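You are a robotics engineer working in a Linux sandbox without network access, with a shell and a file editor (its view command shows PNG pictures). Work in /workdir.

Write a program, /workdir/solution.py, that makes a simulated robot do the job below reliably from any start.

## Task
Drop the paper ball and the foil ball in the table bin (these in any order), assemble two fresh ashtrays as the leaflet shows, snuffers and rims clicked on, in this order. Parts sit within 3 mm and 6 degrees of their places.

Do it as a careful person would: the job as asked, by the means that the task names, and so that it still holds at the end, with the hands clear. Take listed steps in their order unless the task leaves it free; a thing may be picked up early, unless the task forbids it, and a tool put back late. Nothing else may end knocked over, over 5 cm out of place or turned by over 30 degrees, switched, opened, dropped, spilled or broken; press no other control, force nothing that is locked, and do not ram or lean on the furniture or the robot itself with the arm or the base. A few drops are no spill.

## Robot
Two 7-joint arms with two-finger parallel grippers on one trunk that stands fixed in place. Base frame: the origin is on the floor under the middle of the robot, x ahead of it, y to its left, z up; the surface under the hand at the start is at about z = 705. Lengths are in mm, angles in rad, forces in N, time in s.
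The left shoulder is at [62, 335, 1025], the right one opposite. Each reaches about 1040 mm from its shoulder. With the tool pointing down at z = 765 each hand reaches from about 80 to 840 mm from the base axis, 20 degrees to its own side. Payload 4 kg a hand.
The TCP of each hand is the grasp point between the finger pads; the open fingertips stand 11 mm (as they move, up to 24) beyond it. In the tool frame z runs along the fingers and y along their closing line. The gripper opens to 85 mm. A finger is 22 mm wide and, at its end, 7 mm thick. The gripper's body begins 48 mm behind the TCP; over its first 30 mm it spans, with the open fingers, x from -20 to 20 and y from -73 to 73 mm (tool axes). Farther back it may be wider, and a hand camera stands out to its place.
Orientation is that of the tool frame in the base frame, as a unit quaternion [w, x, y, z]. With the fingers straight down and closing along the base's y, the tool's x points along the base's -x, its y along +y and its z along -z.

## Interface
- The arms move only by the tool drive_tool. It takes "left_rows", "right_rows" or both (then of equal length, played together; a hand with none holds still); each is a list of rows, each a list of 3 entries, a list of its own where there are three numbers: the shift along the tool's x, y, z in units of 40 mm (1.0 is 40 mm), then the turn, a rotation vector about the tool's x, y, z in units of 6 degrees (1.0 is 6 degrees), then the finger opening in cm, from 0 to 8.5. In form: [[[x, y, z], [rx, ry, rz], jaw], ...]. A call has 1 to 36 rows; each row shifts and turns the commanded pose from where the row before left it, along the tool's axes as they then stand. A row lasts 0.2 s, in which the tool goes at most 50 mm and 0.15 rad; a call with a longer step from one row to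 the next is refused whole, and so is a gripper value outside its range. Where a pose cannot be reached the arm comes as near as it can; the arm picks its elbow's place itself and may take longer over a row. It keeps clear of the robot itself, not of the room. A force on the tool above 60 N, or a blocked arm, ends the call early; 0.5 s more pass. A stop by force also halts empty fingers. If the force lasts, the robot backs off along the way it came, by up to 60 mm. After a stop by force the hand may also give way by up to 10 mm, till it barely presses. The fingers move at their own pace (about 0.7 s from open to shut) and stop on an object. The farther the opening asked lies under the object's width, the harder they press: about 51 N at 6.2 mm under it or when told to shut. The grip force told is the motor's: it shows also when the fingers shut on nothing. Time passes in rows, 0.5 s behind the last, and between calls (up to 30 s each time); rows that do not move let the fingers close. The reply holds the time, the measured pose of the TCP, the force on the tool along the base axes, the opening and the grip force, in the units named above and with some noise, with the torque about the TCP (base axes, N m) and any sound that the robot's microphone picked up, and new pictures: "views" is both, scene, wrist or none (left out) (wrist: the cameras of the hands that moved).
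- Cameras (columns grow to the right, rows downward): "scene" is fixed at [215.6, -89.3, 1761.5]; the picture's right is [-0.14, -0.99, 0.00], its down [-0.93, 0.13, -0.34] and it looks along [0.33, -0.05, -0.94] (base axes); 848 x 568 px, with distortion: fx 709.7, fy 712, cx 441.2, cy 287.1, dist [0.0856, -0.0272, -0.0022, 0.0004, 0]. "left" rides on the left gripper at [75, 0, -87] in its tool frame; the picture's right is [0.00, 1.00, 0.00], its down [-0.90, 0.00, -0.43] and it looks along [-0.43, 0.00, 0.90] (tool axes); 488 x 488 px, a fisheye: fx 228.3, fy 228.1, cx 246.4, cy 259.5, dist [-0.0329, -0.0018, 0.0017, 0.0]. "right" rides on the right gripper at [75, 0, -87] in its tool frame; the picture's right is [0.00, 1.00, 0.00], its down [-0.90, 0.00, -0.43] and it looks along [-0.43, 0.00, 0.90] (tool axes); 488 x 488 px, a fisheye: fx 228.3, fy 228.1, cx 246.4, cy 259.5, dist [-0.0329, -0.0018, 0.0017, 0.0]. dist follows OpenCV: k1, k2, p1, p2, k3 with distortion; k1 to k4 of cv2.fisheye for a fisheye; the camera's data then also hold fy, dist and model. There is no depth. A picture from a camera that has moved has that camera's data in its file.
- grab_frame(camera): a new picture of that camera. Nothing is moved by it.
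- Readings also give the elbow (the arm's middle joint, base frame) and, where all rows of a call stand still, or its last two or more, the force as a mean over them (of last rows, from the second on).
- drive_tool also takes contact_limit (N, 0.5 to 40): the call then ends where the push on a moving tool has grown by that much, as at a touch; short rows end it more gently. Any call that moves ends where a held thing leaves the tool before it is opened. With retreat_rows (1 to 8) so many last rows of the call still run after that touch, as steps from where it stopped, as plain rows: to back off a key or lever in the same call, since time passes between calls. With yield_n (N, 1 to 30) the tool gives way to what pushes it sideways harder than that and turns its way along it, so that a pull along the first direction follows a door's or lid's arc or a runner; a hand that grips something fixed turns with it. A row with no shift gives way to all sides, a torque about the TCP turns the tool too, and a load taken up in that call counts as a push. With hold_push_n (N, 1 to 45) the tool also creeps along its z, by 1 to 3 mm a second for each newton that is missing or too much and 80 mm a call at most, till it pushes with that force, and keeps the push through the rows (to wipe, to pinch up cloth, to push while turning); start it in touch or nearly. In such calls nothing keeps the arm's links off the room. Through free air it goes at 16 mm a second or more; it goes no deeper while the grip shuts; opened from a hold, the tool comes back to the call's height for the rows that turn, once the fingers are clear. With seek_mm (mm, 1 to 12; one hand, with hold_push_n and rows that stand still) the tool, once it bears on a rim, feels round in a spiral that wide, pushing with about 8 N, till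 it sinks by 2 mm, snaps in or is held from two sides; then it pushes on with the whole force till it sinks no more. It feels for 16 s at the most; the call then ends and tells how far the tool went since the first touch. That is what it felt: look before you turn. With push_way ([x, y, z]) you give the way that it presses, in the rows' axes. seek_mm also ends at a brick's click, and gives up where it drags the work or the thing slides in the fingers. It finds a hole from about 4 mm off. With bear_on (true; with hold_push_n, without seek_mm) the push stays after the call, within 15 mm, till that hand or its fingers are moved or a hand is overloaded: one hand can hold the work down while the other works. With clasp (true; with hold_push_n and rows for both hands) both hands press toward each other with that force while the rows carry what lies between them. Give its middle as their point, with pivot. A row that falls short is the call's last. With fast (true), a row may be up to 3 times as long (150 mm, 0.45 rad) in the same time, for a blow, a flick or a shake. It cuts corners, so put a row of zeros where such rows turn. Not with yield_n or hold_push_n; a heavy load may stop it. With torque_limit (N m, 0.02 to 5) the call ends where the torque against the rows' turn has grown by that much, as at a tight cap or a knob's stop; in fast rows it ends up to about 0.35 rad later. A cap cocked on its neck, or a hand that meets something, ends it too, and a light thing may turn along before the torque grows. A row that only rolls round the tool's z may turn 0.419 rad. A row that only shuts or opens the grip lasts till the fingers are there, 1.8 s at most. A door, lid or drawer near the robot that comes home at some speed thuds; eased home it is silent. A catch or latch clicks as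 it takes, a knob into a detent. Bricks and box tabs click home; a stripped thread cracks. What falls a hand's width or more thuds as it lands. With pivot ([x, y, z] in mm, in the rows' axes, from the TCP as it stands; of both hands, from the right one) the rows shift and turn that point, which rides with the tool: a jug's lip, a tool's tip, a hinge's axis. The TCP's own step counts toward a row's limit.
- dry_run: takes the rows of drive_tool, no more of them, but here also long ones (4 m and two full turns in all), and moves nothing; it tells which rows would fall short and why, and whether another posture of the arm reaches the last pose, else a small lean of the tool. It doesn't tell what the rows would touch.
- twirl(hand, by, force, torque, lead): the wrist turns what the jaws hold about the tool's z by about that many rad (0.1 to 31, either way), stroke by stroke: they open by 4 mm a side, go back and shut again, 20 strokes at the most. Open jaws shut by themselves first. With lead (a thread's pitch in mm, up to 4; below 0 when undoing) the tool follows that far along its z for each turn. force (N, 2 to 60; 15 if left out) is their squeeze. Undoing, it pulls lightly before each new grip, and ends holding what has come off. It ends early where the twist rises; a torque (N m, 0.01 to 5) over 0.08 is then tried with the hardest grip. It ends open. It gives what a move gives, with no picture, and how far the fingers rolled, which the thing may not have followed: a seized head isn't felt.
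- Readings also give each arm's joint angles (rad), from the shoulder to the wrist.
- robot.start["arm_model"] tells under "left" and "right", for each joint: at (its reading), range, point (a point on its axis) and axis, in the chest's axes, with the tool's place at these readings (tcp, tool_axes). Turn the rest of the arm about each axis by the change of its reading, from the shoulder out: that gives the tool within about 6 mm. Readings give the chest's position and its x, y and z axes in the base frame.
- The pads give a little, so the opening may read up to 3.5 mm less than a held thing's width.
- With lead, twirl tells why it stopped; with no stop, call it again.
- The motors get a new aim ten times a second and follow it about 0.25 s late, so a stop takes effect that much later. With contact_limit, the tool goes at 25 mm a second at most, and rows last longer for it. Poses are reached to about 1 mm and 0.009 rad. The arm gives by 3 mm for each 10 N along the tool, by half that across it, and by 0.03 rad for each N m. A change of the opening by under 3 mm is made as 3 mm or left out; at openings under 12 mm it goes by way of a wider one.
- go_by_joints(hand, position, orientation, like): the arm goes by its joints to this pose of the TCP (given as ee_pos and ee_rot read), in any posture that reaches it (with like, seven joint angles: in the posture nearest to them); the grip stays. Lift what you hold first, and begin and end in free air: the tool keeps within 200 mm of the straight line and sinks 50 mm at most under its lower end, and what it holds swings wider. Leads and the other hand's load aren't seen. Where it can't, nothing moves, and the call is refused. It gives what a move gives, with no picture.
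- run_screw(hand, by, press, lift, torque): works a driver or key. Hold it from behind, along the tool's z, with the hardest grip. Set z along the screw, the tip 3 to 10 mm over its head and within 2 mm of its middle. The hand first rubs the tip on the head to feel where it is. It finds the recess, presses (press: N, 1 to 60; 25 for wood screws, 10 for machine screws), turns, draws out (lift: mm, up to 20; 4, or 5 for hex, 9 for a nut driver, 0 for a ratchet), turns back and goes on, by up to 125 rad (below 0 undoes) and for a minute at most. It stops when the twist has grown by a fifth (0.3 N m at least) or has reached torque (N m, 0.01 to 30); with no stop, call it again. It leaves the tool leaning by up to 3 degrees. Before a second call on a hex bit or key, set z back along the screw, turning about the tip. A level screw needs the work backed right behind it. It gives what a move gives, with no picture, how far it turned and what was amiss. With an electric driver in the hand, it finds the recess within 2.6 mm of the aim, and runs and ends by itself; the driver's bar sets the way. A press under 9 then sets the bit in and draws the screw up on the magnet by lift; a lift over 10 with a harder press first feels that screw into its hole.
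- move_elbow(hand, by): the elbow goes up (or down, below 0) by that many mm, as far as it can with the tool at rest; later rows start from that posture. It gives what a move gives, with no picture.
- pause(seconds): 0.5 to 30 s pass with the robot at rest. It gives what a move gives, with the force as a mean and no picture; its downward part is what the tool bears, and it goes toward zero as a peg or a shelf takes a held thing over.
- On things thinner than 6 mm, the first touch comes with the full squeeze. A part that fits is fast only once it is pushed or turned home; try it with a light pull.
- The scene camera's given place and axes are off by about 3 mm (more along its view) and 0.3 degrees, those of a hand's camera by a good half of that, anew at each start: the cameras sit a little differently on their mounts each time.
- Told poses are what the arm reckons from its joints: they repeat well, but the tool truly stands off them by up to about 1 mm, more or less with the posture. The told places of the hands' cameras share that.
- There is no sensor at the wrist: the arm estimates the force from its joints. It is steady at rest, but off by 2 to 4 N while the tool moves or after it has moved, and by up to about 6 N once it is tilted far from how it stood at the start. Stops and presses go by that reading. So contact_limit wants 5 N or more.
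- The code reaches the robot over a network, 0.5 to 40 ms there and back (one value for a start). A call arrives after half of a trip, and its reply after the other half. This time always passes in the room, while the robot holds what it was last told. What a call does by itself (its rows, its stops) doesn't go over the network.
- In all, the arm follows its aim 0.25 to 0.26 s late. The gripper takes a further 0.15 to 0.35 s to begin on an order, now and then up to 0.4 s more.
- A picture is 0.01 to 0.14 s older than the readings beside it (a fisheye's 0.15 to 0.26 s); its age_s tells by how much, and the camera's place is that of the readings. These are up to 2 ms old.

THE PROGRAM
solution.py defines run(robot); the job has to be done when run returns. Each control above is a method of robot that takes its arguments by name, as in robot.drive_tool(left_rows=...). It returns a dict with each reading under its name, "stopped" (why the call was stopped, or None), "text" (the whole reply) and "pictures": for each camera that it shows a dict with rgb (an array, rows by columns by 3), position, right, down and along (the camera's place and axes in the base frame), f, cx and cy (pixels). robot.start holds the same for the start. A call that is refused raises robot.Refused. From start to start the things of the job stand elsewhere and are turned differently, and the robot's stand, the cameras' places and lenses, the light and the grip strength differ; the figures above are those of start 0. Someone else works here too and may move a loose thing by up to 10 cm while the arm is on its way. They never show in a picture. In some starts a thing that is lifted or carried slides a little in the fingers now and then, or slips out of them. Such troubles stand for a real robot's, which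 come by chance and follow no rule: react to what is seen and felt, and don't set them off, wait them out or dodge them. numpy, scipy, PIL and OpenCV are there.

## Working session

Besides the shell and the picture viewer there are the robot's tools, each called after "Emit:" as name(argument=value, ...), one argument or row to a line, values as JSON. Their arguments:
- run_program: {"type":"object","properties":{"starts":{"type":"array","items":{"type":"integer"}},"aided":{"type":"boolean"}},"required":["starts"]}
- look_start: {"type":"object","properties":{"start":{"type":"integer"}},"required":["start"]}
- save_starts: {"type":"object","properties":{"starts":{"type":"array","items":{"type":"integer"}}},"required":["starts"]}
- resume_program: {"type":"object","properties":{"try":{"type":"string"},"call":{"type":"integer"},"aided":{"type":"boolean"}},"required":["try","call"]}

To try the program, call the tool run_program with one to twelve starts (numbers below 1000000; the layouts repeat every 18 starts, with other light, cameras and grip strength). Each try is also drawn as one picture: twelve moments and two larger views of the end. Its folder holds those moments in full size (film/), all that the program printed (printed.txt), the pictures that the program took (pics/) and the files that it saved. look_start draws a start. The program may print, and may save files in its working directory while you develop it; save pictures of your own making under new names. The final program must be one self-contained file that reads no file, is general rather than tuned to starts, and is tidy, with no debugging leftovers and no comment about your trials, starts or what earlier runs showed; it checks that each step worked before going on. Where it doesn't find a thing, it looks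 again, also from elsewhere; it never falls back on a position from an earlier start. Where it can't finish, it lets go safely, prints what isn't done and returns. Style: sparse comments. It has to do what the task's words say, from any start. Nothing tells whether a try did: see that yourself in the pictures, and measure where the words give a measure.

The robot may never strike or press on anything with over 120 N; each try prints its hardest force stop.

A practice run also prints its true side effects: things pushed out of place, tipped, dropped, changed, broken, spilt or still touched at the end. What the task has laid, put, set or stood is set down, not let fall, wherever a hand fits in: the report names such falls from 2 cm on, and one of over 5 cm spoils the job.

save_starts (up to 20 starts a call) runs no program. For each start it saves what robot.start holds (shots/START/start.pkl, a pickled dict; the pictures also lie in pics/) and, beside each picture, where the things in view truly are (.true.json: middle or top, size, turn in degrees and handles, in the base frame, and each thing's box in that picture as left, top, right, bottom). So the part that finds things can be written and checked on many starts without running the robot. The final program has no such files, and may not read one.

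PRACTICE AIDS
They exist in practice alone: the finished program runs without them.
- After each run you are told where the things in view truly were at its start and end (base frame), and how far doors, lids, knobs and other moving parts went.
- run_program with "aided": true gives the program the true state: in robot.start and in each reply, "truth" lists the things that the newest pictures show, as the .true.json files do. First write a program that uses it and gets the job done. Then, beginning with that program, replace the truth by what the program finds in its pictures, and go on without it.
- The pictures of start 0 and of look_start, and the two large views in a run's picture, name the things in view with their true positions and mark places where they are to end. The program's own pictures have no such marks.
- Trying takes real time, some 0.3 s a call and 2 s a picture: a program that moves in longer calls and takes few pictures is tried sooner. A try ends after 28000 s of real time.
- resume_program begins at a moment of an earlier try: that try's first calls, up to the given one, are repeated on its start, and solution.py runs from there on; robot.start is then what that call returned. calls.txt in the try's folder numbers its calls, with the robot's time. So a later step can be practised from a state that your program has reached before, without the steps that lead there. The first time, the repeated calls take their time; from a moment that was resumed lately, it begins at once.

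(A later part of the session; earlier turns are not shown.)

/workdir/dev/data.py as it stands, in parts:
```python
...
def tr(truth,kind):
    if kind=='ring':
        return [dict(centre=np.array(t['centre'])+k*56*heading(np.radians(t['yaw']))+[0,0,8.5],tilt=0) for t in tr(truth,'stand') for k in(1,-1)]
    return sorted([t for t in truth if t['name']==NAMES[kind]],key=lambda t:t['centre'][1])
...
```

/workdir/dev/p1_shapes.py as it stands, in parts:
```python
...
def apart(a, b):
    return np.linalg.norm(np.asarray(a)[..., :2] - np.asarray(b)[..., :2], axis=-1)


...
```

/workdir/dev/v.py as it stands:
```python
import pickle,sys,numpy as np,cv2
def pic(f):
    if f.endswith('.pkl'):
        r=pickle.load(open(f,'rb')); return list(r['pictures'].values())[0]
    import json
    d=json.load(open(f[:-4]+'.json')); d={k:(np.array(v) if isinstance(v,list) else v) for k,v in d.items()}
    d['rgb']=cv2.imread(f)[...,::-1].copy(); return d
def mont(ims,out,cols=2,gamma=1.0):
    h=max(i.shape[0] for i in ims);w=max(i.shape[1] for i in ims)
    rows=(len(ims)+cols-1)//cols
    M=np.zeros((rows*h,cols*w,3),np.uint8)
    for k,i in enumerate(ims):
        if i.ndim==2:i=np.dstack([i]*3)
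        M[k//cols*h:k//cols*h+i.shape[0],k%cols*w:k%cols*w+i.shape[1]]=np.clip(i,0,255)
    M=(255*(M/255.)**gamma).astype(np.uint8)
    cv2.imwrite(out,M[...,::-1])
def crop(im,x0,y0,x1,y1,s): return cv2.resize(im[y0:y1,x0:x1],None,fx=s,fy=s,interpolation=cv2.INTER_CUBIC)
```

Emit:
run_program(
  starts=[210,211,212,213,214,215,216,217,218,219,220,221],
)

```text
start 210: the program ran to its end; ended at 498 s after 357 calls; force stops 0; side effects: none; picture: runs/026_start210/film.png
truly, at the start (base frame, mm): paper ball middle [577.0, 14.0, 720.0], turned -77.0 degrees; table bin middle [631.0, -167.0, 755.0], turned -86.0 degrees; foil ball middle [565.0, -34.0, 720.0], turned 19.0 degrees; ashtray stand middle [428.0, -5.0, 716.0], turned -90.0 degrees; steel dish middle [390.0, 202.0, 730.0], turned -90.0 degrees; black liner middle [532.0, 221.0, 731.0], turned -31.0 degrees; steel grate middle [546.0, 355.0, 720.0], turned 61.0 degrees; steel dish middle [379.0, -224.0, 730.0], turned -87.0 degrees; black liner middle [491.0, -201.0, 731.0], turned -165.0 degrees; steel grate middle [498.0, -393.0, 720.0], turned 2.0 degrees; brass snuffer middle [452.0, 268.0, 722.0], turned 180.0 degrees; notched rim middle [402.0, 370.0, 720.0], turned 27.0 degrees; brass snuffer middle [533.0, -273.0, 722.0], turned 12.0 degrees; notched rim middle [371.0, -400.0, 719.0], turned 4.0 degrees; green parts board middle [448.0, 268.0, 709.0], turned -90.0 degrees; shallow used ashtray middle [583.0, -11.0, 717.0], turned -77.0 degrees
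truly, at the end (base frame, mm): paper ball middle [731.0, -157.0, 720.0], turned -131.0 degrees; table bin middle [712.0, -127.0, 755.0], turned -87.0 degrees; ashtray stand middle [428.0, -5.0, 716.0], turned -90.0 degrees; steel dish middle [429.0, 51.0, 738.0], turned 161.0 degrees; black liner middle [430.0, 50.0, 743.0], turned -121.0 degrees; steel grate middle [430.0, 50.0, 748.0], turned -90.0 degrees; steel dish middle [429.0, -60.0, 738.0], turned -66.0 degrees; black liner middle [430.0, -60.0, 743.0], turned -84.0 degrees; steel grate middle [430.0, -60.0, 748.0], turned 90.0 degrees; brass snuffer middle [430.0, 50.0, 764.0], turned 90.0 degrees; notched rim middle [429.0, 51.0, 757.0], turned -89.0 degrees; brass snuffer middle [430.0, -60.0, 764.0], turned 102.0 degrees; notched rim middle [429.0, -60.0, 757.0], turned 151.0 degrees; green parts board middle [441.0, -287.0, 709.0], turned -87.0 degrees; green parts board middle [448.0, 268.0, 709.0], turned -90.0 degrees; ashtray middle [648.0, -397.0, 724.0], turned -166.0 degrees

start 211: the program ran to its end; ended at 523 s after 370 calls; force stops 0; side effects: none; picture: runs/026_start211/film.png
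truly, at the start (base frame, mm): paper ball middle [767.0, -60.0, 720.0], turned -91.0 degrees; table bin middle [720.0, -286.0, 755.0], turned -91.0 degrees; foil ball middle [783.0, -187.0, 716.0], turned 36.0 degrees; ashtray stand middle [573.0, -100.0, 716.0], turned -90.0 degrees; steel dish middle [522.0, 88.0, 730.0], turned -95.0 degrees; black liner middle [646.0, 94.0, 731.0], turned -60.0 degrees; steel grate middle [613.0, 256.0, 720.0], turned -77.0 degrees; steel dish middle [484.0, -291.0, 730.0], turned -91.0 degrees; black liner middle [602.0, -293.0, 731.0], turned -91.0 degrees; steel grate middle [599.0, -425.0, 720.0], turned -91.0 degrees; brass snuffer middle [552.0, 168.0, 722.0], turned 180.0 degrees; notched rim middle [467.0, 221.0, 720.0], turned -113.0 degrees; brass snuffer middle [544.0, -358.0, 722.0], turned 179.0 degrees; notched rim middle [477.0, -452.0, 720.0], turned -118.0 degrees; green parts board middle [540.0, -358.0, 709.0], turned -91.0 degrees; green parts board middle [548.0, 168.0, 709.0], turned -90.0 degrees
truly, at the end (base frame, mm): paper ball middle [729.0, -290.0, 721.0], turned -154.0 degrees; table bin middle [720.0, -286.0, 755.0], turned -91.0 degrees; foil ball middle [712.0, -314.0, 721.0], turned 136.0 degrees; ashtray stand middle [573.0, -100.0, 716.0], turned -90.0 degrees; black liner middle [575.0, -45.0, 743.0], turned -141.0 degrees; steel grate middle [575.0, -46.0, 748.0], turned -90.0 degrees; steel dish middle [574.0, -156.0, 738.0], turned -52.0 degrees; black liner middle [575.0, -157.0, 743.0], turned 10.0 degrees; steel grate middle [575.0, -156.0, 748.0], turned 91.0 degrees; brass snuffer middle [575.0, -45.0, 764.0], turned 99.0 degrees; notched rim middle [574.0, -45.0, 757.0],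 turned 150.0 degrees; brass snuffer middle [575.0, -157.0, 764.0], turned -89.0 degrees; notched rim middle [574.0, -156.0, 757.0], turned 31.0 degrees; green parts board middle [548.0, 168.0, 709.0], turned -90.0 degrees; green parts board middle [540.0, -358.0, 709.0], turned -91.0 degrees; ashtray middle [748.0, -497.0, 724.0], turned -166.0 degrees

start 212: the program ran to its end; ended at 527 s after 362 calls; force stops 0; side effects: none; picture: runs/026_start212/film.png
truly, at the start (base frame, mm): paper ball middle [752.0, -122.0, 720.0], turned -58.0 degrees; table bin middle [730.0, -309.0, 755.0], turned -89.0 degrees; foil ball middle [691.0, -120.0, 716.0], turned -163.0 degrees; ashtray stand middle [523.0, -109.0, 716.0], turned -90.0 degrees; steel dish middle [490.0, 102.0, 730.0], turned -90.0 degrees; black liner middle [662.0, 99.0, 730.0], turned 146.0 degrees; steel grate middle [640.0, 287.0, 720.0], turned -178.0 degrees; steel dish middle [486.0, -305.0, 730.0], turned -89.0 degrees; black liner middle [604.0, -304.0, 731.0], turned -89.0 degrees; steel grate middle [605.0, -436.0, 720.0], turned -89.0 degrees; brass snuffer middle [465.0, 175.0, 722.0], turned -46.0 degrees; notched rim middle [486.0, 300.0, 719.0], turned 15.0 degrees; brass snuffer middle [549.0, -371.0, 722.0], turned -179.0 degrees; notched rim middle [478.0, -468.0, 720.0], turned -26.0 degrees; green parts board middle [548.0, 168.0, 709.0], turned -90.0 degrees; green parts board middle [545.0, -371.0, 709.0], turned -89.0 degrees
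truly, at the end (base frame, mm): paper ball middle [736.0, -318.0, 721.0], turned -53.0 degrees; table bin middle [730.0, -309.0, 755.0], turned -89.0 degrees; foil ball middle [725.0, -281.0, 723.0], turned -54.0 degrees; ashtray stand middle [524.0, -109.0, 716.0], turned -90.0 degrees; steel dish middle [524.0, -54.0, 738.0], turned 179.0 degrees; black liner middle [524.0, -55.0, 743.0], turned 67.0 degrees; steel grate middle [524.0, -55.0, 748.0], turned 90.0 degrees; steel dish middle [525.0, -165.0, 738.0], turned 31.0 degrees; black liner middle [525.0, -165.0, 743.0], turned 2.0 degrees; steel grate middle [526.0, -165.0, 748.0], turned 91.0 degrees; brass snuffer middle [524.0, -55.0, 764.0], turned -126.0 degrees; notched rim middle [524.0, -54.0, 757.0], turned -90.0 degrees; brass snuffer middle [525.0, -165.0, 764.0], turned -88.0 degrees; notched rim middle [525.0, -165.0, 757.0], turned 32.0 degrees; green parts board middle [548.0, 168.0, 709.0], turned -90.0 degrees; green parts board middle [545.0, -371.0, 709.0], turned -89.0 degrees

start 213: the program ran to its end; ended at 761 s after 535 calls; force stops 0; side effects: none; picture: runs/026_start213/film.png
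truly, at the start (base frame, mm): paper ball middle [559.0, 10.0, 720.0], turned -101.0 degrees; table bin middle [574.0, -200.0, 755.0], turned -93.0 degrees; foil ball middle [647.0, 19.0, 716.0], turned 167.0 degrees; ashtray stand middle [400.0, 4.0, 716.0], turned -90.0 degrees; steel dish middle [340.0, 202.0, 730.0], turned -90.0 degrees; black liner middle [458.0, 202.0, 731.0], turned -90.0 degrees; steel grate middle [505.0, 314.0, 720.0], turned 160.0 degrees; steel dish middle [336.0, -190.0, 730.0], turned -91.0 degrees; black liner middle [454.0, -191.0, 731.0], turned -91.0 degrees; steel grate middle [452.0, -323.0, 720.0], turned -91.0 degrees; brass snuffer middle [437.0, 410.0, 714.0], turned -5.0 degrees; notched rim middle [328.0, 331.0, 720.0], turned -68.0 degrees; brass snuffer middle [368.0, -273.0, 722.0], turned -140.0 degrees; notched rim middle [316.0, -386.0, 718.0], turned -3.0 degrees; green parts board middle [393.0, -256.0, 709.0], turned -91.0 degrees; paper scrap middle [604.0, -387.0, 715.0], its own corners [[611.0, -367.0, 717.0], [583.0, -383.0, 709.0], [598.0, -404.0, 710.0], [621.0, -388.0, 710.0]], 100% lying open
truly, at the end (base frame, mm): paper ball middle [564.0, -193.0, 723.0], turned -145.0 degrees; table bin middle [574.0, -200.0, 755.0], turned -93.0 degrees; foil ball middle [551.0, -174.0, 722.0], turned 32.0 degrees; ashtray stand middle [349.0, -6.0, 716.0], turned -89.0 degrees; steel dish middle [349.0, 49.0, 738.0], turned 171.0 degrees; black liner middle [350.0, 50.0, 743.0], turned -169.0 degrees; steel grate middle [350.0, 50.0, 748.0], turned 90.0 degrees; steel dish middle [351.0, -62.0, 738.0], turned -17.0 degrees; black liner middle [352.0, -63.0, 743.0], turned -9.0 degrees; steel grate middle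 [352.0, -62.0, 748.0], turned -88.0 degrees; brass snuffer middle [350.0, 50.0, 764.0], turned -1.0 degrees; notched rim middle [349.0, 49.0, 757.0], turned 154.0 degrees; brass snuffer middle [352.0, -63.0, 764.0], turned -40.0 degrees; notched rim middle [351.0, -62.0, 757.0], turned 33.0 degrees; green parts board middle [398.0, 268.0, 709.0], turned -90.0 degrees; green parts board middle [393.0, -256.0, 709.0], turned -91.0 degrees

start 214: the program ran to its end; ended at 749 s after 519 calls; force stops 0; side effects: none; picture: runs/026_start214/film.png
truly, at the start (base frame, mm): paper ball middle [629.0, 67.0, 720.0], turned -58.0 degrees; table bin middle [621.0, -132.0, 755.0], turned -88.0 degrees; foil ball middle [657.0, 23.0, 720.0], turned -58.0 degrees; ashtray stand middle [454.0, 46.0, 716.0], turned -96.0 degrees; steel dish middle [390.0, 252.0, 730.0], turned -90.0 degrees; black liner middle [508.0, 252.0, 731.0], turned -90.0 degrees; steel grate middle [554.0, 370.0, 720.0], turned 22.0 degrees; steel dish middle [367.0, -142.0, 730.0], turned 86.0 degrees; black liner middle [496.0, -153.0, 731.0], turned -91.0 degrees; steel grate middle [495.0, -285.0, 720.0], turned -91.0 degrees; brass snuffer middle [468.0, 349.0, 722.0], turned 49.0 degrees; notched rim middle [385.0, 435.0, 720.0], turned -178.0 degrees; brass snuffer middle [440.0, -219.0, 722.0], turned 179.0 degrees; notched rim middle [355.0, -313.0, 720.0], turned 33.0 degrees; green parts board middle [448.0, 318.0, 709.0], turned -90.0 degrees; green parts board middle [436.0, -219.0, 709.0], turned -91.0 degrees
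truly, at the end (base frame, mm): paper ball middle [626.0, -124.0, 720.0], turned -8.0 degrees; table bin middle [621.0, -132.0, 755.0], turned -88.0 degrees; ashtray stand middle [453.0, 47.0, 716.0], turned -97.0 degrees; steel dish middle [461.0, 102.0, 738.0], turned 150.0 degrees; black liner middle [461.0, 101.0, 743.0], turned -180.0 degrees; steel grate middle [461.0, 101.0, 748.0], turned -96.0 degrees; steel dish middle [447.0, -8.0, 738.0], turned 95.0 degrees; black liner middle [447.0, -7.0, 743.0], turned -11.0 degrees; steel grate middle [447.0, -7.0, 748.0], turned -97.0 degrees; brass snuffer middle [461.0, 101.0, 764.0], turned -41.0 degrees; notched rim middle [461.0, 102.0, 757.0], turned 25.0 degrees; brass snuffer middle [447.0, -7.0, 764.0], turned -101.0 degrees; notched rim middle [447.0, -8.0, 757.0], turned -96.0 degrees; green parts board middle [448.0, 318.0, 709.0], turned -90.0 degrees; green parts board middle [436.0, -219.0, 709.0], turned -91.0 degrees; ashtray middle [648.0, -347.0, 724.0], turned -166.0 degrees

start 215: the program ran to its end; ended at 571 s after 406 calls; force stops 0; side effects: none; picture: runs/026_start215/film.png
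truly, at the start (base frame, mm): paper ball middle [751.0, -42.0, 720.0], turned -61.0 degrees; table bin middle [729.0, -234.0, 755.0], turned -92.0 degrees; foil ball middle [777.0, -87.0, 720.0], turned -61.0 degrees; ashtray stand middle [557.0, -51.0, 716.0], turned -88.0 degrees; steel dish middle [474.0, 141.0, 730.0], turned 86.0 degrees; black liner middle [605.0, 137.0, 731.0], turned 154.0 degrees; steel grate middle [642.0, 290.0, 720.0], turned -88.0 degrees; steel dish middle [490.0, -252.0, 730.0], turned -90.0 degrees; black liner middle [608.0, -252.0, 731.0], turned -90.0 degrees; steel grate middle [608.0, -384.0, 720.0], turned -90.0 degrees; brass snuffer middle [583.0, 215.0, 722.0], turned -176.0 degrees; notched rim middle [454.0, 351.0, 718.0], turned 149.0 degrees; brass snuffer middle [506.0, -340.0, 722.0], turned 53.0 degrees; notched rim middle [493.0, -439.0, 720.0], turned -1.0 degrees; green parts board middle [548.0, -318.0, 709.0], turned -90.0 degrees; ashtray middle [748.0, -447.0, 724.0], turned -166.0 degrees
truly, at the end (base frame, mm): paper ball middle [735.0, -232.0, 721.0], turned -45.0 degrees; table bin middle [729.0, -234.0, 755.0], turned -92.0 degrees; foil ball middle [762.0, -238.0, 721.0], turned 63.0 degrees; ashtray stand middle [557.0, -51.0, 716.0], turned -88.0 degrees; steel dish middle [556.0, 4.0, 738.0], turned -12.0 degrees; black liner middle [557.0, 4.0, 743.0], turned 77.0 degrees; steel grate middle [557.0, 4.0, 748.0], turned 92.0 degrees; steel dish middle [560.0, -107.0, 738.0], turned 21.0 degrees; black liner middle [561.0, -107.0, 743.0], turned 0.0 degrees; steel grate middle [561.0, -107.0, 748.0], turned -88.0 degrees; brass snuffer middle [557.0, 4.0, 764.0], turned 91.0 degrees; notched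 rim middle [556.0, 4.0, 757.0], turned 31.0 degrees; brass snuffer middle [561.0, -107.0, 764.0], turned 144.0 degrees; notched rim middle [560.0, -107.0, 757.0], turned 30.0 degrees; green parts board middle [536.0, 223.0, 709.0], turned -89.0 degrees; green parts board middle [548.0, -318.0, 709.0], turned -90.0 degrees

start 216: the program ran to its end; ended at 639 s after 447 calls; force stops 0; side effects: none; picture: runs/026_start216/film.png
truly, at the start (base frame, mm): paper ball middle [677.0, -50.0, 720.0], turned -92.0 degrees; table bin middle [683.0, -288.0, 755.0], turned -87.0 degrees; foil ball middle [643.0, -178.0, 716.0], turned -17.0 degrees; ashtray stand middle [493.0, -90.0, 716.0], turned -81.0 degrees; steel dish middle [436.0, 141.0, 730.0], turned -92.0 degrees; black liner middle [577.0, 154.0, 731.0], turned 0.0 degrees; steel grate middle [558.0, 269.0, 720.0], turned -92.0 degrees; steel dish middle [440.0, -302.0, 730.0], turned -90.0 degrees; black liner middle [558.0, -302.0, 731.0], turned -90.0 degrees; steel grate middle [558.0, -434.0, 720.0], turned -90.0 degrees; brass snuffer middle [515.0, 87.0, 722.0], turned 88.0 degrees; notched rim middle [443.0, 273.0, 720.0], turned 178.0 degrees; brass snuffer middle [517.0, -513.0, 714.0], turned -4.0 degrees; notched rim middle [443.0, -434.0, 720.0], turned 180.0 degrees; green parts board middle [496.0, 205.0, 709.0], turned -92.0 degrees; green parts board middle [498.0, -368.0, 709.0], turned -90.0 degrees
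truly, at the end (base frame, mm): paper ball middle [664.0, -297.0, 721.0], turned -149.0 degrees; table bin middle [683.0, -288.0, 755.0], turned -87.0 degrees; foil ball middle [707.0, -304.0, 719.0], turned -171.0 degrees; ashtray stand middle [494.0, -90.0, 716.0], turned -81.0 degrees; steel dish middle [486.0, -35.0, 738.0], turned 176.0 degrees; black liner middle [486.0, -35.0, 743.0], turned -88.0 degrees; steel grate middle [486.0, -36.0, 748.0], turned 96.0 degrees; steel dish middle [503.0, -145.0, 738.0], turned -49.0 degrees; black liner middle [504.0, -145.0, 743.0], turned -1.0 degrees; steel grate middle [503.0, -145.0, 748.0], turned -82.0 degrees; brass snuffer middle [486.0, -35.0, 764.0], turned 18.0 degrees; notched rim middle [486.0, -35.0, 757.0], turned 160.0 degrees; brass snuffer middle [504.0, -145.0, 764.0], turned -91.0 degrees; notched rim middle [503.0, -145.0, 757.0], turned -80.0 degrees; green parts board middle [496.0, 205.0, 709.0], turned -92.0 degrees; green parts board middle [498.0, -368.0, 709.0], turned -90.0 degrees

start 217: the program ran to its end; ended at 535 s after 372 calls; force stops 0; side effects: none; picture: runs/026_start217/film.png
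truly, at the start (base frame, mm): paper ball middle [755.0, -70.0, 720.0], turned -76.0 degrees; table bin middle [726.0, -280.0, 755.0], turned -86.0 degrees; foil ball middle [748.0, -127.0, 720.0], turned 45.0 degrees; ashtray stand middle [581.0, -104.0, 716.0], turned -87.0 degrees; steel dish middle [493.0, 85.0, 730.0], turned -15.0 degrees; black liner middle [608.0, 102.0, 731.0], turned -90.0 degrees; steel grate middle [633.0, 252.0, 720.0], turned 44.0 degrees; steel dish middle [483.0, -297.0, 730.0], turned -91.0 degrees; black liner middle [601.0, -299.0, 731.0], turned -91.0 degrees; steel grate middle [599.0, -431.0, 720.0], turned -91.0 degrees; brass snuffer middle [534.0, 201.0, 722.0], turned -15.0 degrees; notched rim middle [483.0, 292.0, 719.0], turned 174.0 degrees; brass snuffer middle [544.0, -364.0, 722.0], turned 179.0 degrees; notched rim middle [452.0, -430.0, 720.0], turned -158.0 degrees; green parts board middle [548.0, 168.0, 709.0], turned -90.0 degrees; green parts board middle [540.0, -364.0, 709.0], turned -91.0 degrees
truly, at the end (base frame, mm): paper ball middle [738.0, -269.0, 720.0], turned -160.0 degrees; table bin middle [726.0, -280.0, 755.0], turned -86.0 degrees; foil ball middle [755.0, -285.0, 720.0], turned -112.0 degrees; ashtray stand middle [581.0, -104.0, 716.0], turned -87.0 degrees; black liner middle [580.0, -49.0, 743.0], turned -171.0 degrees; steel grate middle [580.0, -49.0, 748.0], turned -88.0 degrees; steel dish middle [585.0, -160.0, 738.0], turned -49.0 degrees; black liner middle [585.0, -160.0, 743.0], turned -11.0 degrees; steel grate middle [585.0, -160.0, 748.0], turned 93.0 degrees; brass snuffer middle [580.0, -49.0, 764.0], turned -105.0 degrees; notched rim middle [579.0, -48.0, 757.0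], turned 33.0 degrees; brass snuffer middle [585.0, -160.0, 764.0], turned -90.0 degrees; notched rim middle [585.0, -160.0, 757.0], turned -87.0 degrees; green parts board middle [548.0, 168.0, 709.0], turned -90.0 degrees; green parts board middle [540.0, -364.0, 709.0], turned -91.0 degrees; ashtray middle [748.0, -497.0, 724.0], turned -166.0 degrees

start 218: the program ran to its end; ended at 694 s after 486 calls; force stops 0; side effects: none; picture: runs/026_start218/film.png
truly, at the start (base frame, mm): paper ball middle [639.0, 139.0, 720.0], turned -98.0 degrees; table bin middle [629.0, -102.0, 755.0], turned -86.0 degrees; foil ball middle [591.0, 13.0, 716.0], turned -47.0 degrees; ashtray stand middle [480.0, 110.0, 716.0], turned -87.0 degrees; steel dish middle [372.0, 360.0, 730.0], turned 103.0 degrees; black liner middle [565.0, 299.0, 730.0], turned 169.0 degrees; steel grate middle [548.0, 410.0, 720.0], turned 163.0 degrees; steel dish middle [367.0, -92.0, 730.0], turned 54.0 degrees; black liner middle [508.0, -102.0, 731.0], turned -90.0 degrees; steel grate middle [508.0, -234.0, 720.0], turned -90.0 degrees; brass snuffer middle [390.0, 228.0, 714.0], turned 175.0 degrees; notched rim middle [424.0, 483.0, 720.0], turned 169.0 degrees; brass snuffer middle [489.0, -316.0, 714.0], turned 0.0 degrees; notched rim middle [393.0, -234.0, 720.0], turned -180.0 degrees; green parts board middle [448.0, 368.0, 709.0], turned -90.0 degrees; green parts board middle [448.0, -168.0, 709.0], turned -90.0 degrees
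truly, at the end (base frame, mm): paper ball middle [638.0, -112.0, 721.0], turned -123.0 degrees; table bin middle [629.0, -102.0, 755.0], turned -86.0 degrees; foil ball middle [611.0, -93.0, 721.0], turned 166.0 degrees; ashtray stand middle [480.0, 110.0, 716.0], turned -87.0 degrees; steel dish middle [478.0, 166.0, 738.0], turned 55.0 degrees; black liner middle [479.0, 165.0, 743.0], turned 19.0 degrees; steel grate middle [479.0, 165.0, 748.0], turned 93.0 degrees; steel dish middle [484.0, 55.0, 738.0], turned 132.0 degrees; black liner middle [485.0, 55.0, 743.0], turned -20.0 degrees; steel grate middle [484.0, 55.0, 748.0], turned -88.0 degrees; brass snuffer middle [479.0, 165.0, 764.0], turned -153.0 degrees; notched rim middle [478.0, 166.0, 757.0], turned 33.0 degrees; brass snuffer middle [485.0, 55.0, 764.0], turned 113.0 degrees; notched rim middle [484.0, 55.0, 757.0], turned -88.0 degrees; green parts board middle [448.0, -168.0, 709.0], turned -90.0 degrees; green parts board middle [447.0, 364.0, 709.0], turned -90.0 degrees

start 219: the program ran to its end; ended at 505 s after 359 calls; force stops 0; side effects: none; picture: runs/026_start219/film.png
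truly, at the start (base frame, mm): paper ball middle [575.0, -94.0, 720.0], turned -90.0 degrees; table bin middle [579.0, -279.0, 755.0], turned -85.0 degrees; foil ball middle [633.0, -186.0, 716.0], turned 102.0 degrees; ashtray stand middle [420.0, -97.0, 716.0], turned 81.0 degrees; steel dish middle [340.0, 102.0, 730.0], turned -90.0 degrees; black liner middle [509.0, 114.0, 731.0], turned 93.0 degrees; steel grate middle [453.0, 267.0, 720.0], turned -8.0 degrees; steel dish middle [313.0, -317.0, 730.0], turned -46.0 degrees; black liner middle [458.0, -302.0, 731.0], turned -90.0 degrees; steel grate middle [458.0, -434.0, 720.0], turned -90.0 degrees; brass snuffer middle [402.0, 168.0, 722.0], turned -180.0 degrees; notched rim middle [343.0, 234.0, 720.0], turned -180.0 degrees; brass snuffer middle [402.0, -368.0, 722.0], turned -180.0 degrees; notched rim middle [321.0, -479.0, 719.0], turned -128.0 degrees; green parts board middle [398.0, -368.0, 709.0], turned -90.0 degrees; paper scrap middle [604.0, -486.0, 715.0], its own corners [[611.0, -466.0, 717.0], [583.0, -483.0, 709.0], [599.0, -504.0, 710.0], [621.0, -488.0, 710.0]], 100% lying open
truly, at the end (base frame, mm): paper ball middle [547.0, -279.0, 718.0], turned 39.0 degrees; table bin middle [579.0, -279.0, 755.0], turned -85.0 degrees; foil ball middle [584.0, -273.0, 721.0], turned 169.0 degrees; ashtray stand middle [420.0, -97.0, 716.0], turned 81.0 degrees; steel dish middle [429.0, -42.0, 738.0], turned -171.0 degrees; black liner middle [430.0, -43.0, 743.0], turned 12.0 degrees; steel grate middle [429.0, -43.0, 748.0], turned -99.0 degrees; steel dish middle [411.0, -151.0, 738.0], turned -25.0 degrees; black liner middle [412.0, -151.0, 743.0], turned 0.0 degrees; steel grate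 middle [411.0, -151.0, 748.0], turned 81.0 degrees; brass snuffer middle [430.0, -43.0, 764.0], turned 109.0 degrees; notched rim middle [429.0, -42.0, 757.0], turned 141.0 degrees; brass snuffer middle [412.0, -151.0, 764.0], turned -109.0 degrees; notched rim middle [411.0, -151.0, 757.0], turned 22.0 degrees; green parts board middle [398.0, -368.0, 709.0], turned -90.0 degrees; green parts board middle [398.0, 168.0, 709.0], turned -90.0 degrees

start 220: the program ran to its end; ended at 521 s after 370 calls; force stops 0; side effects: none; picture: runs/026_start220/film.png
truly, at the start (base frame, mm): paper ball middle [744.0, 41.0, 720.0], turned -90.0 degrees; table bin middle [732.0, -162.0, 755.0], turned -91.0 degrees; foil ball middle [739.0, -30.0, 720.0], turned 25.0 degrees; ashtray stand middle [581.0, 8.0, 716.0], turned -93.0 degrees; steel dish middle [478.0, 212.0, 730.0], turned -90.0 degrees; black liner middle [624.0, 201.0, 731.0], turned -160.0 degrees; steel grate middle [648.0, 354.0, 719.0], turned -69.0 degrees; steel dish middle [490.0, -202.0, 730.0], turned -90.0 degrees; black liner middle [608.0, -202.0, 731.0], turned -90.0 degrees; steel grate middle [597.0, -390.0, 720.0], turned 85.0 degrees; brass snuffer middle [540.0, 278.0, 722.0], turned 180.0 degrees; notched rim middle [481.0, 344.0, 720.0], turned 180.0 degrees; brass snuffer middle [552.0, -268.0, 722.0], turned 180.0 degrees; notched rim middle [469.0, -372.0, 719.0], turned -180.0 degrees; green parts board middle [536.0, 278.0, 709.0], turned -90.0 degrees; green parts board middle [548.0, -268.0, 709.0], turned -90.0 degrees
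truly, at the end (base frame, mm): paper ball middle [729.0, -158.0, 721.0], turned -123.0 degrees; table bin middle [732.0, -162.0, 755.0], turned -91.0 degrees; foil ball middle [753.0, -149.0, 721.0], turned -87.0 degrees; ashtray stand middle [582.0, 8.0, 716.0], turned -93.0 degrees; black liner middle [586.0, 63.0, 743.0], turned 104.0 degrees; steel grate middle [586.0, 63.0, 748.0], turned -94.0 degrees; steel dish middle [579.0, -48.0, 738.0], turned 10.0 degrees; black liner middle [580.0, -48.0, 743.0], turned 0.0 degrees; steel grate middle [580.0, -47.0, 748.0], turned 87.0 degrees; brass snuffer middle [586.0, 63.0, 764.0], turned 90.0 degrees; notched rim middle [585.0, 64.0, 757.0], turned 145.0 degrees; brass snuffer middle [580.0, -48.0, 764.0], turned -94.0 degrees; notched rim middle [579.0, -48.0, 757.0], turned -90.0 degrees; green parts board middle [536.0, 278.0, 709.0], turned -90.0 degrees; green parts board middle [548.0, -268.0, 709.0], turned -90.0 degrees; ashtray middle [748.0, -397.0, 724.0], turned -166.0 degrees

start 221: the program ran to its end; ended at 511 s after 360 calls; force stops 0; side effects: none; picture: runs/026_start221/film.png
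truly, at the start (base frame, mm): paper ball middle [742.0, -91.0, 720.0], turned -90.0 degrees; table bin middle [734.0, -298.0, 755.0], turned -88.0 degrees; foil ball middle [756.0, -136.0, 720.0], turned 127.0 degrees; ashtray stand middle [573.0, -100.0, 716.0], turned -90.0 degrees; steel dish middle [490.0, 102.0, 730.0], turned -90.0 degrees; black liner middle [641.0, 121.0, 731.0], turned 162.0 degrees; steel grate middle [608.0, 290.0, 720.0], turned -5.0 degrees; steel dish middle [493.0, -315.0, 730.0], turned 20.0 degrees; black liner middle [617.0, -271.0, 731.0], turned 86.0 degrees; steel grate middle [608.0, -434.0, 720.0], turned -90.0 degrees; brass snuffer middle [461.0, 174.0, 722.0], turned -117.0 degrees; notched rim middle [489.0, 263.0, 720.0], turned -160.0 degrees; brass snuffer middle [633.0, -358.0, 722.0], turned -22.0 degrees; notched rim middle [462.0, -496.0, 718.0], turned -123.0 degrees; green parts board middle [548.0, -368.0, 709.0], turned -90.0 degrees; green parts board middle [548.0, 168.0, 709.0], turned -90.0 degrees
truly, at the end (base frame, mm): paper ball middle [762.0, -279.0, 721.0], turned -9.0 degrees; table bin middle [734.0, -298.0, 755.0], turned -88.0 degrees; foil ball middle [708.0, -305.0, 720.0], turned -12.0 degrees; ashtray stand middle [573.0, -100.0, 716.0], turned -90.0 degrees; steel dish middle [573.0, -45.0, 738.0], turned -180.0 degrees; black liner middle [574.0, -45.0, 743.0], turned 83.0 degrees; steel grate middle [573.0, -46.0, 748.0], turned -88.0 degrees; steel dish middle [574.0, -156.0, 738.0], turned 68.0 degrees; black liner middle [575.0, -156.0, 743.0], turned 177.0 degrees; steel grate middle [574.0, -155.0, 748.0], turned 91.0 degrees; brass snuffer middle [574.0, -45.0, 764.0], turned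 162.0 degrees; notched rim middle [573.0, -45.0, 757.0], turned 150.0 degrees; brass snuffer middle [575.0, -156.0, 764.0], turned 69.0 degrees; notched rim middle [574.0, -156.0, 757.0], turned -90.0 degrees; green parts board middle [548.0, -368.0, 709.0], turned -90.0 degrees; green parts board middle [548.0, 168.0, 709.0], turned -90.0 degrees
```

```bash
cd /workdir/dev && cat binview.py; cat ../runs/026_start*/printed.txt | head; ls ../runs/026_start210 ../runs/026_start210/film; cmp ../solution.py ../solution_v2.py.bak && echo same
```

```text
import json,glob,sys,numpy as np,cv2
from v import mont
def binview(run,xy):
    best=None
    for f in sorted(glob.glob(f'../runs/{run}/pics/*_right.json')):
        d=json.load(open(f));p=np.array(d['position'])
        if np.hypot(*(p[:2]-xy))<30: best=f,d
    f,d=best;im=cv2.imread(f[:-5]+'.png')[...,::-1]
    q=np.array([d['right'],d['down'],d['along']])@(np.array([*xy,730])-d['position']);r=np.hypot(*q[:2]);t=np.arctan2(r,q[2])
    c=np.array([d['cx'],d['cy']])+228*t*q[:2]/r;k=1.3
    im=cv2.warpAffine(np.ascontiguousarray(im),np.array([[k,0,150-k*c[0]],[0,k,150-k*c[1]]]),(300,300))
    return ((im/255.)**.6*255).astype(np.uint8)
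if __name__=='__main__':
    a=sys.argv[1:];mont([binview(a[i],np.array([float(a[i+1]),float(a[i+2])])) for i in range(0,len(a),3)],'../view/b.png',4)
../runs/026_start210:
calls.txt
film
film.png
pics
printed.txt
solution.py

../runs/026_start210/film:
00_0s.png
01_25s.png
02_52s.png
03_78s.png
04_101s.png
05_127s.png
06_168s.png
07_212s.png
08_265s.png
09_334s.png
10_413s.png
11_498s.png
same
```

```bash
cd /workdir/dev && python3 binview.py 026_start210 712 -127 026_start214 621 -132
```

```text
(no output)
```

View /workdir/runs/026_start210/film.png

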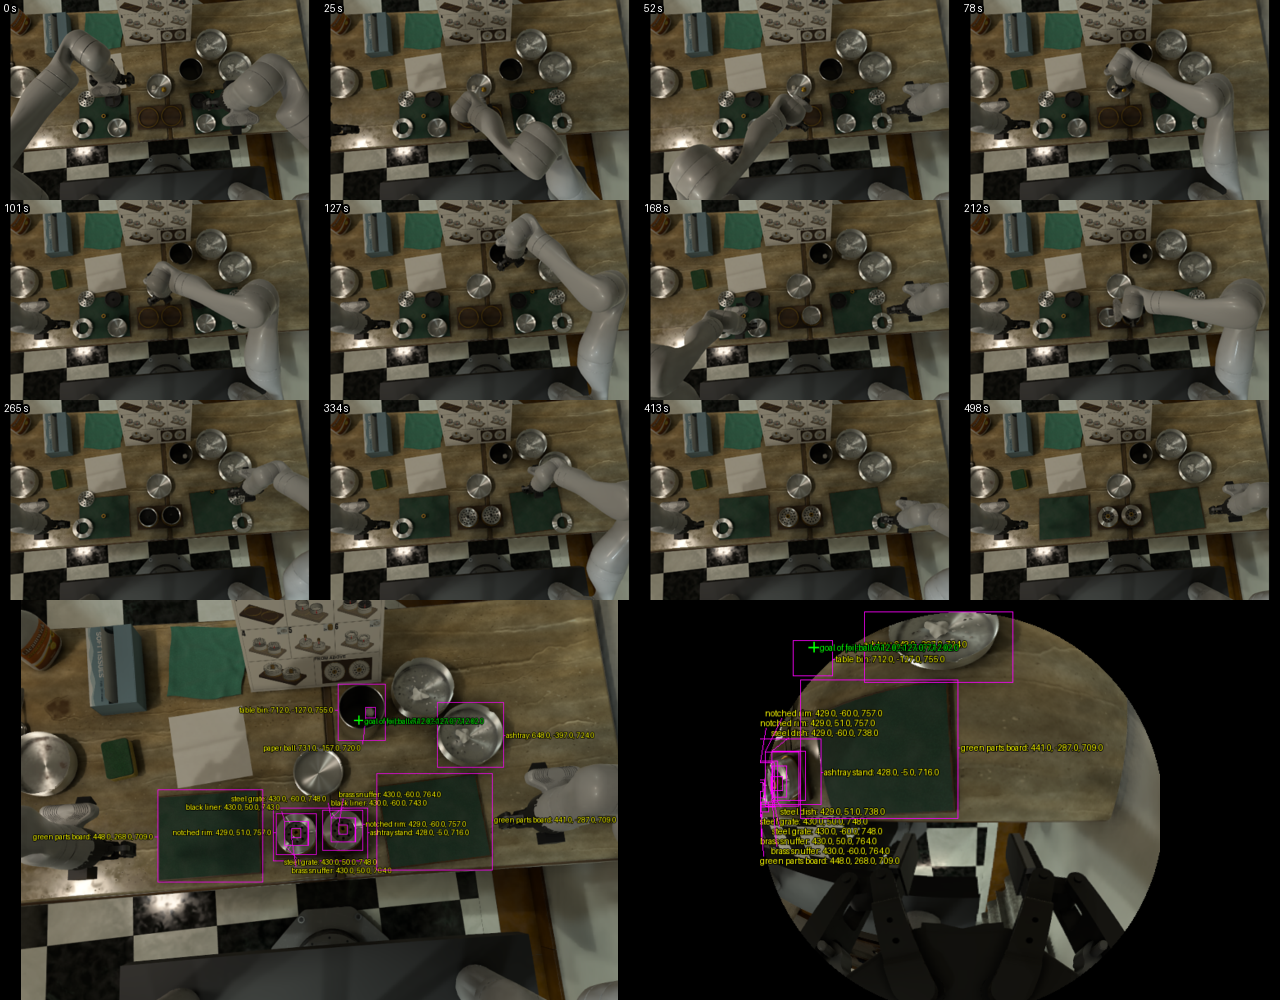

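View /workdir/view/b.png

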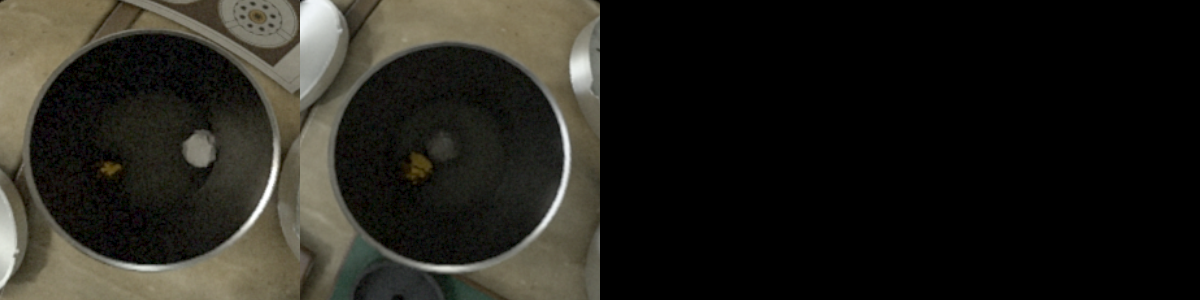

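```bash
cd /workdir/runs; head -c 1500 026_start213/calls.txt; echo; for s in 181 185 188 194 197; do echo "== $s"; grep -n "INJECT" 025_start$s/log.txt | tail -1; done
```

```text
1 6.8 s go_by_joints
2 14.3 s go_by_joints
3 17.2 s drive_tool
4 18.0 s drive_tool
5 18.0 s grab_frame
6 19.8 s drive_tool
7 20.6 s drive_tool
8 20.6 s grab_frame
9 24.4 s drive_tool
10 25.2 s drive_tool
11 25.2 s grab_frame
12 29.2 s drive_tool
13 29.9 s drive_tool
14 29.9 s grab_frame
15 33.9 s drive_tool
16 34.6 s drive_tool
17 34.6 s grab_frame
18 39.5 s drive_tool
19 40.2 s drive_tool
20 40.2 s grab_frame
21 42.4 s drive_tool
22 47.4 s drive_tool
23 48.1 s drive_tool
24 48.1 s grab_frame
25 52.1 s drive_tool
26 52.8 s drive_tool
27 52.8 s grab_frame
28 56.8 s drive_tool
29 57.5 s drive_tool
30 57.5 s grab_frame
31 60.6 s drive_tool
32 61.3 s drive_tool
33 61.4 s grab_frame
34 66.6 s drive_tool
35 67.4 s drive_tool
36 67.4 s grab_frame
37 71.3 s drive_tool
38 72.1 s drive_tool
39 72.1 s grab_frame
40 76.1 s drive_tool
41 76.8 s drive_tool
42 76.8 s grab_frame
43 79.5 s drive_tool
44 80.2 s drive_tool
45 80.2 s grab_frame
46 82.9 s drive_tool
47 85.3 s drive_tool
48 86.0 s drive_tool
49 86.0 s grab_frame
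50 88.7 s drive_tool
51 89.4 s drive_tool
52 89.5 s grab_frame
53 92.4 s drive_tool
54 93.2 s drive_tool
55 93.2 s grab_frame
56 94.9 s drive_tool
57 98.3 s drive_tool
58 100.0 s drive_tool
59 100.9 s drive_tool
60 103.7 s drive_tool
61 104.4 s drive_tool
62 104.5 s grab_frame
63 106.8 s drive_tool
64 108.5 s drive_tool
65 109.5 s drive_tool
66 111.7 s drive_tool
67 112.4 s drive_tool
68 112.4 s grab_frame
69 113.8 s drive_tool
70 114.5 s drive_tool
71 114.5 s grab_frame
7
== 181
148: 300.1 c207 INJECT late 59.58430392850728
== 185
161: 319.8 c227 INJECT late 7.362127845648126
== 188
164: 332.8 c238 INJECT late 38.21281826314595
== 194
135: 293.0 c206 INJECT late 54.87325799890199
== 197
248: 499.4 c354 INJECT late 11.638036335851158
```

```bash
cd /workdir/dev && cat > t_end.py <<'E'
import numpy as np
# stand x y yaw | left dish, liner, grate(+yaw), snuffer, rim(+yaw) | right likewise
D={210:"428 -5 -90|429 51 430 50 430 50 -90 430 50 429 51 -89|429 -60 430 -60 430 -60 90 430 -60 429 -60 151",
211:"573 -100 -90|nan nan 575 -45 575 -46 -90 575 -45 574 -45 150|574 -156 575 -157 575 -156 91 575 -157 574 -156 31",
212:"524 -109 -90|524 -54 524 -55 524 -55 90 524 -55 524 -54 -90|525 -165 525 -165 526 -165 91 525 -165 525 -165 32",
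213:"349 -6 -89|349 49 350 50 350 50 90 350 50 349 49 154|351 -62 352 -63 352 -62 -88 352 -63 351 -62 33",
214:"453 47 -97|461 102 461 101 461 101 -96 461 101 461 102 25|447 -8 447 -7 447 -7 -97 447 -7 447 -8 -96",
215:"557 -51 -88|556 4 557 4 557 4 92 557 4 556 4 31|560 -107 561 -107 561 -107 -88 561 -107 560 -107 30",
216:"494 -90 -81|486 -35 486 -35 486 -36 96 486 -35 486 -35 160|503 -145 504 -145 503 -145 -82 504 -145 503 -145 -80",
217:"581 -104 -87|nan nan 580 -49 580 -49 -88 580 -49 579 -48 33|585 -160 585 -160 585 -160 93 585 -160 585 -160 -87",
218:"480 110 -87|478 166 479 165 479 165 93 479 165 478 166 33|484 55 485 55 484 55 -88 485 55 484 55 -88",
219:"420 -97 -99|429 -42 430 -43 429 -43 -99 430 -43 429 -42 141|411 -151 412 -151 411 -151 81 412 -151 411 -151 22",
220:"582 8 -93|nan nan 586 63 586 63 -94 586 63 585 64 145|579 -48 580 -48 580 -47 87 580 -48 579 -48 -90",
221:"573 -100 -90|573 -45 574 -45 573 -46 -88 574 -45 573 -45 150|574 -156 575 -156 574 -155 91 575 -156 574 -156 -90"}
for s,t in D.items():
    a,*b=[np.array(p.split(),float) for p in t.split('|')];d=[];y=[]
    for k,v in zip((-1,1),b):
        c=a[:2]+k*56*np.array([np.cos(np.radians(a[2])),np.sin(np.radians(a[2]))])
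        d+=[np.hypot(*(v[i:i+2]-c)) for i in (0,2,4,7,9)]
        y+=[(v[6]-a[2]+90)%180-90,(v[11]-a[2]+60)%120-60]
    print(s,'worst %.1f mm, %.0f deg'%(np.nanmax(d),np.abs(y).max()))
E
python3 t_end.py
cat > t_end2.py <<'E'
from data import *
for d in sorted(glob.glob('../runs/021_*')):
    seen={}
    for f in sorted(glob.glob(d+'/v*_place_part.pkl'))[-2:]:
        D=pickle.load(open(f,'rb'));T=D['truth']
        R=tr(T,'ring')
        if not R: continue
        for kind in ('dish','liner','grate','snuffer'):
            for q in tr(T,kind):
                r=min(R,key=lambda r:apart(r['centre'],q['centre']))
                seen[kind,'L' if r['centre'][1]>tr(T,'stand')[0]['centre'][1] else 'R']=(np.array(q['centre'])-r['centre'])[:2]
    print(d[-3:],' '.join('%s%s %.1f,%.1f'%(k[0][0],k[1],*v) for k,v in sorted(seen.items(),key=lambda x:x[0][1])))
print(T[0])
E
python3 t_end2.py; grep -v "s drive_tool$\|s grab_frame$\|s go_by_joints$" ../runs/026_start*/calls.txt | cut -c1-200 | head -20; for d in ../runs/026_*; do echo -n "$(ls $d/pics/*.png | wc -l) "; done
```

```text
210 worst 2.2 mm, 1 deg
211 worst 2.8 mm, 1 deg
212 worst 2.0 mm, 2 deg
213 worst 2.3 mm, 3 deg
214 worst 2.0 mm, 2 deg
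215 worst 2.2 mm, 2 deg
216 worst 1.5 mm, 3 deg
217 worst 2.1 mm, 1 deg
218 worst 2.3 mm, 1 deg
219 worst 1.8 mm, 1 deg
220 worst 1.4 mm, 3 deg
221 worst 2.0 mm, 2 deg
120 dL 0.0,0.0 lL 1.0,-1.0 gL 1.0,-1.0 sL 1.0,-1.0 dR 1.0,1.0 lR 2.0,1.0 gR 1.0,1.0 sR 2.0,1.0
121 dL 0.0,-1.0 lL 1.0,-2.0 gL 0.0,-2.0 sL 1.0,-2.0 dR 1.0,0.0 lR 2.0,0.0 gR 2.0,0.0 sR 2.0,0.0
122 dL 0.0,0.0 lL 1.0,0.0 gL 1.0,0.0 sL 1.0,0.0 dR 1.0,0.0 lR 2.0,-1.0 gR 2.0,-1.0 sR 2.0,-1.0
123 dL 0.0,0.0 lL 1.0,-1.0 gL 1.0,-1.0 sL 1.0,-1.0 dR 1.0,1.0 lR 2.0,1.0 gR 1.0,1.0 sR 2.0,1.0
124 dL 0.1,-1.7 lL 0.1,-2.7 gL 0.1,-2.7 sL 0.1,-2.7 dR -0.1,-0.3 lR 0.9,0.7 gR 0.9,0.7 sR 0.9,0.7
125 dL -0.0,1.0 lL -1.0,1.0 gL -1.0,1.0 sL -1.0,1.0 dR 0.0,1.0 lR 0.0,1.0 gR 0.0,2.0 sR 0.0,1.0
126 dL -0.2,-0.3 lL -0.2,-1.3 gL -0.2,-1.3 sL -0.2,-1.3 dR 0.2,0.3 lR 1.2,0.3 gR 1.2,0.3 sR 1.2,0.3
128 dL -0.1,-0.9 lL 0.9,-1.9 gL 0.9,-1.9 sL 0.9,-1.9 dR 0.1,0.9 lR 1.1,0.9 gR 1.1,0.9 sR 1.1,0.9
133 dL 0.0,-1.0 lL 0.0,-1.0 gL 0.0,-1.0 sL 0.0,-1.0 dR 0.0,0.0 lR 1.0,1.0 gR 1.0,1.0 sR 1.0,1.0
136 dL 1.5,-0.1 lL 1.5,-1.1 gL 1.5,-0.1 sL 1.5,-1.1 dR 1.5,0.1 lR 1.5,-0.9 gR 1.5,0.1 sR 1.5,-0.9
137 dL 0.9,-0.8 lL 1.9,-0.8 gL 1.9,-1.8 sL 1.9,-0.8 dR 0.1,0.8 lR 1.1,0.8 gR 1.1,0.8 sR 1.1,0.8
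141 dL 0.0,-1.0 lL 0.0,-1.0 gL 0.0,-2.0 sL 0.0,-1.0 dR 0.0,1.0 lR 1.0,1.0 gR 1.0,1.0 sR 1.0,1.0
{'name': 'paper ball', 'centre': [562.0, -168.0, 718.0], 'size': [28.0, 26.0, 23.0], 'yaw': 176.0, 'tilt': 146, 'foot_top_z': [699.0, 737.0]}
64 66 64 82 110 73 74 64 83 63 64 63 
```

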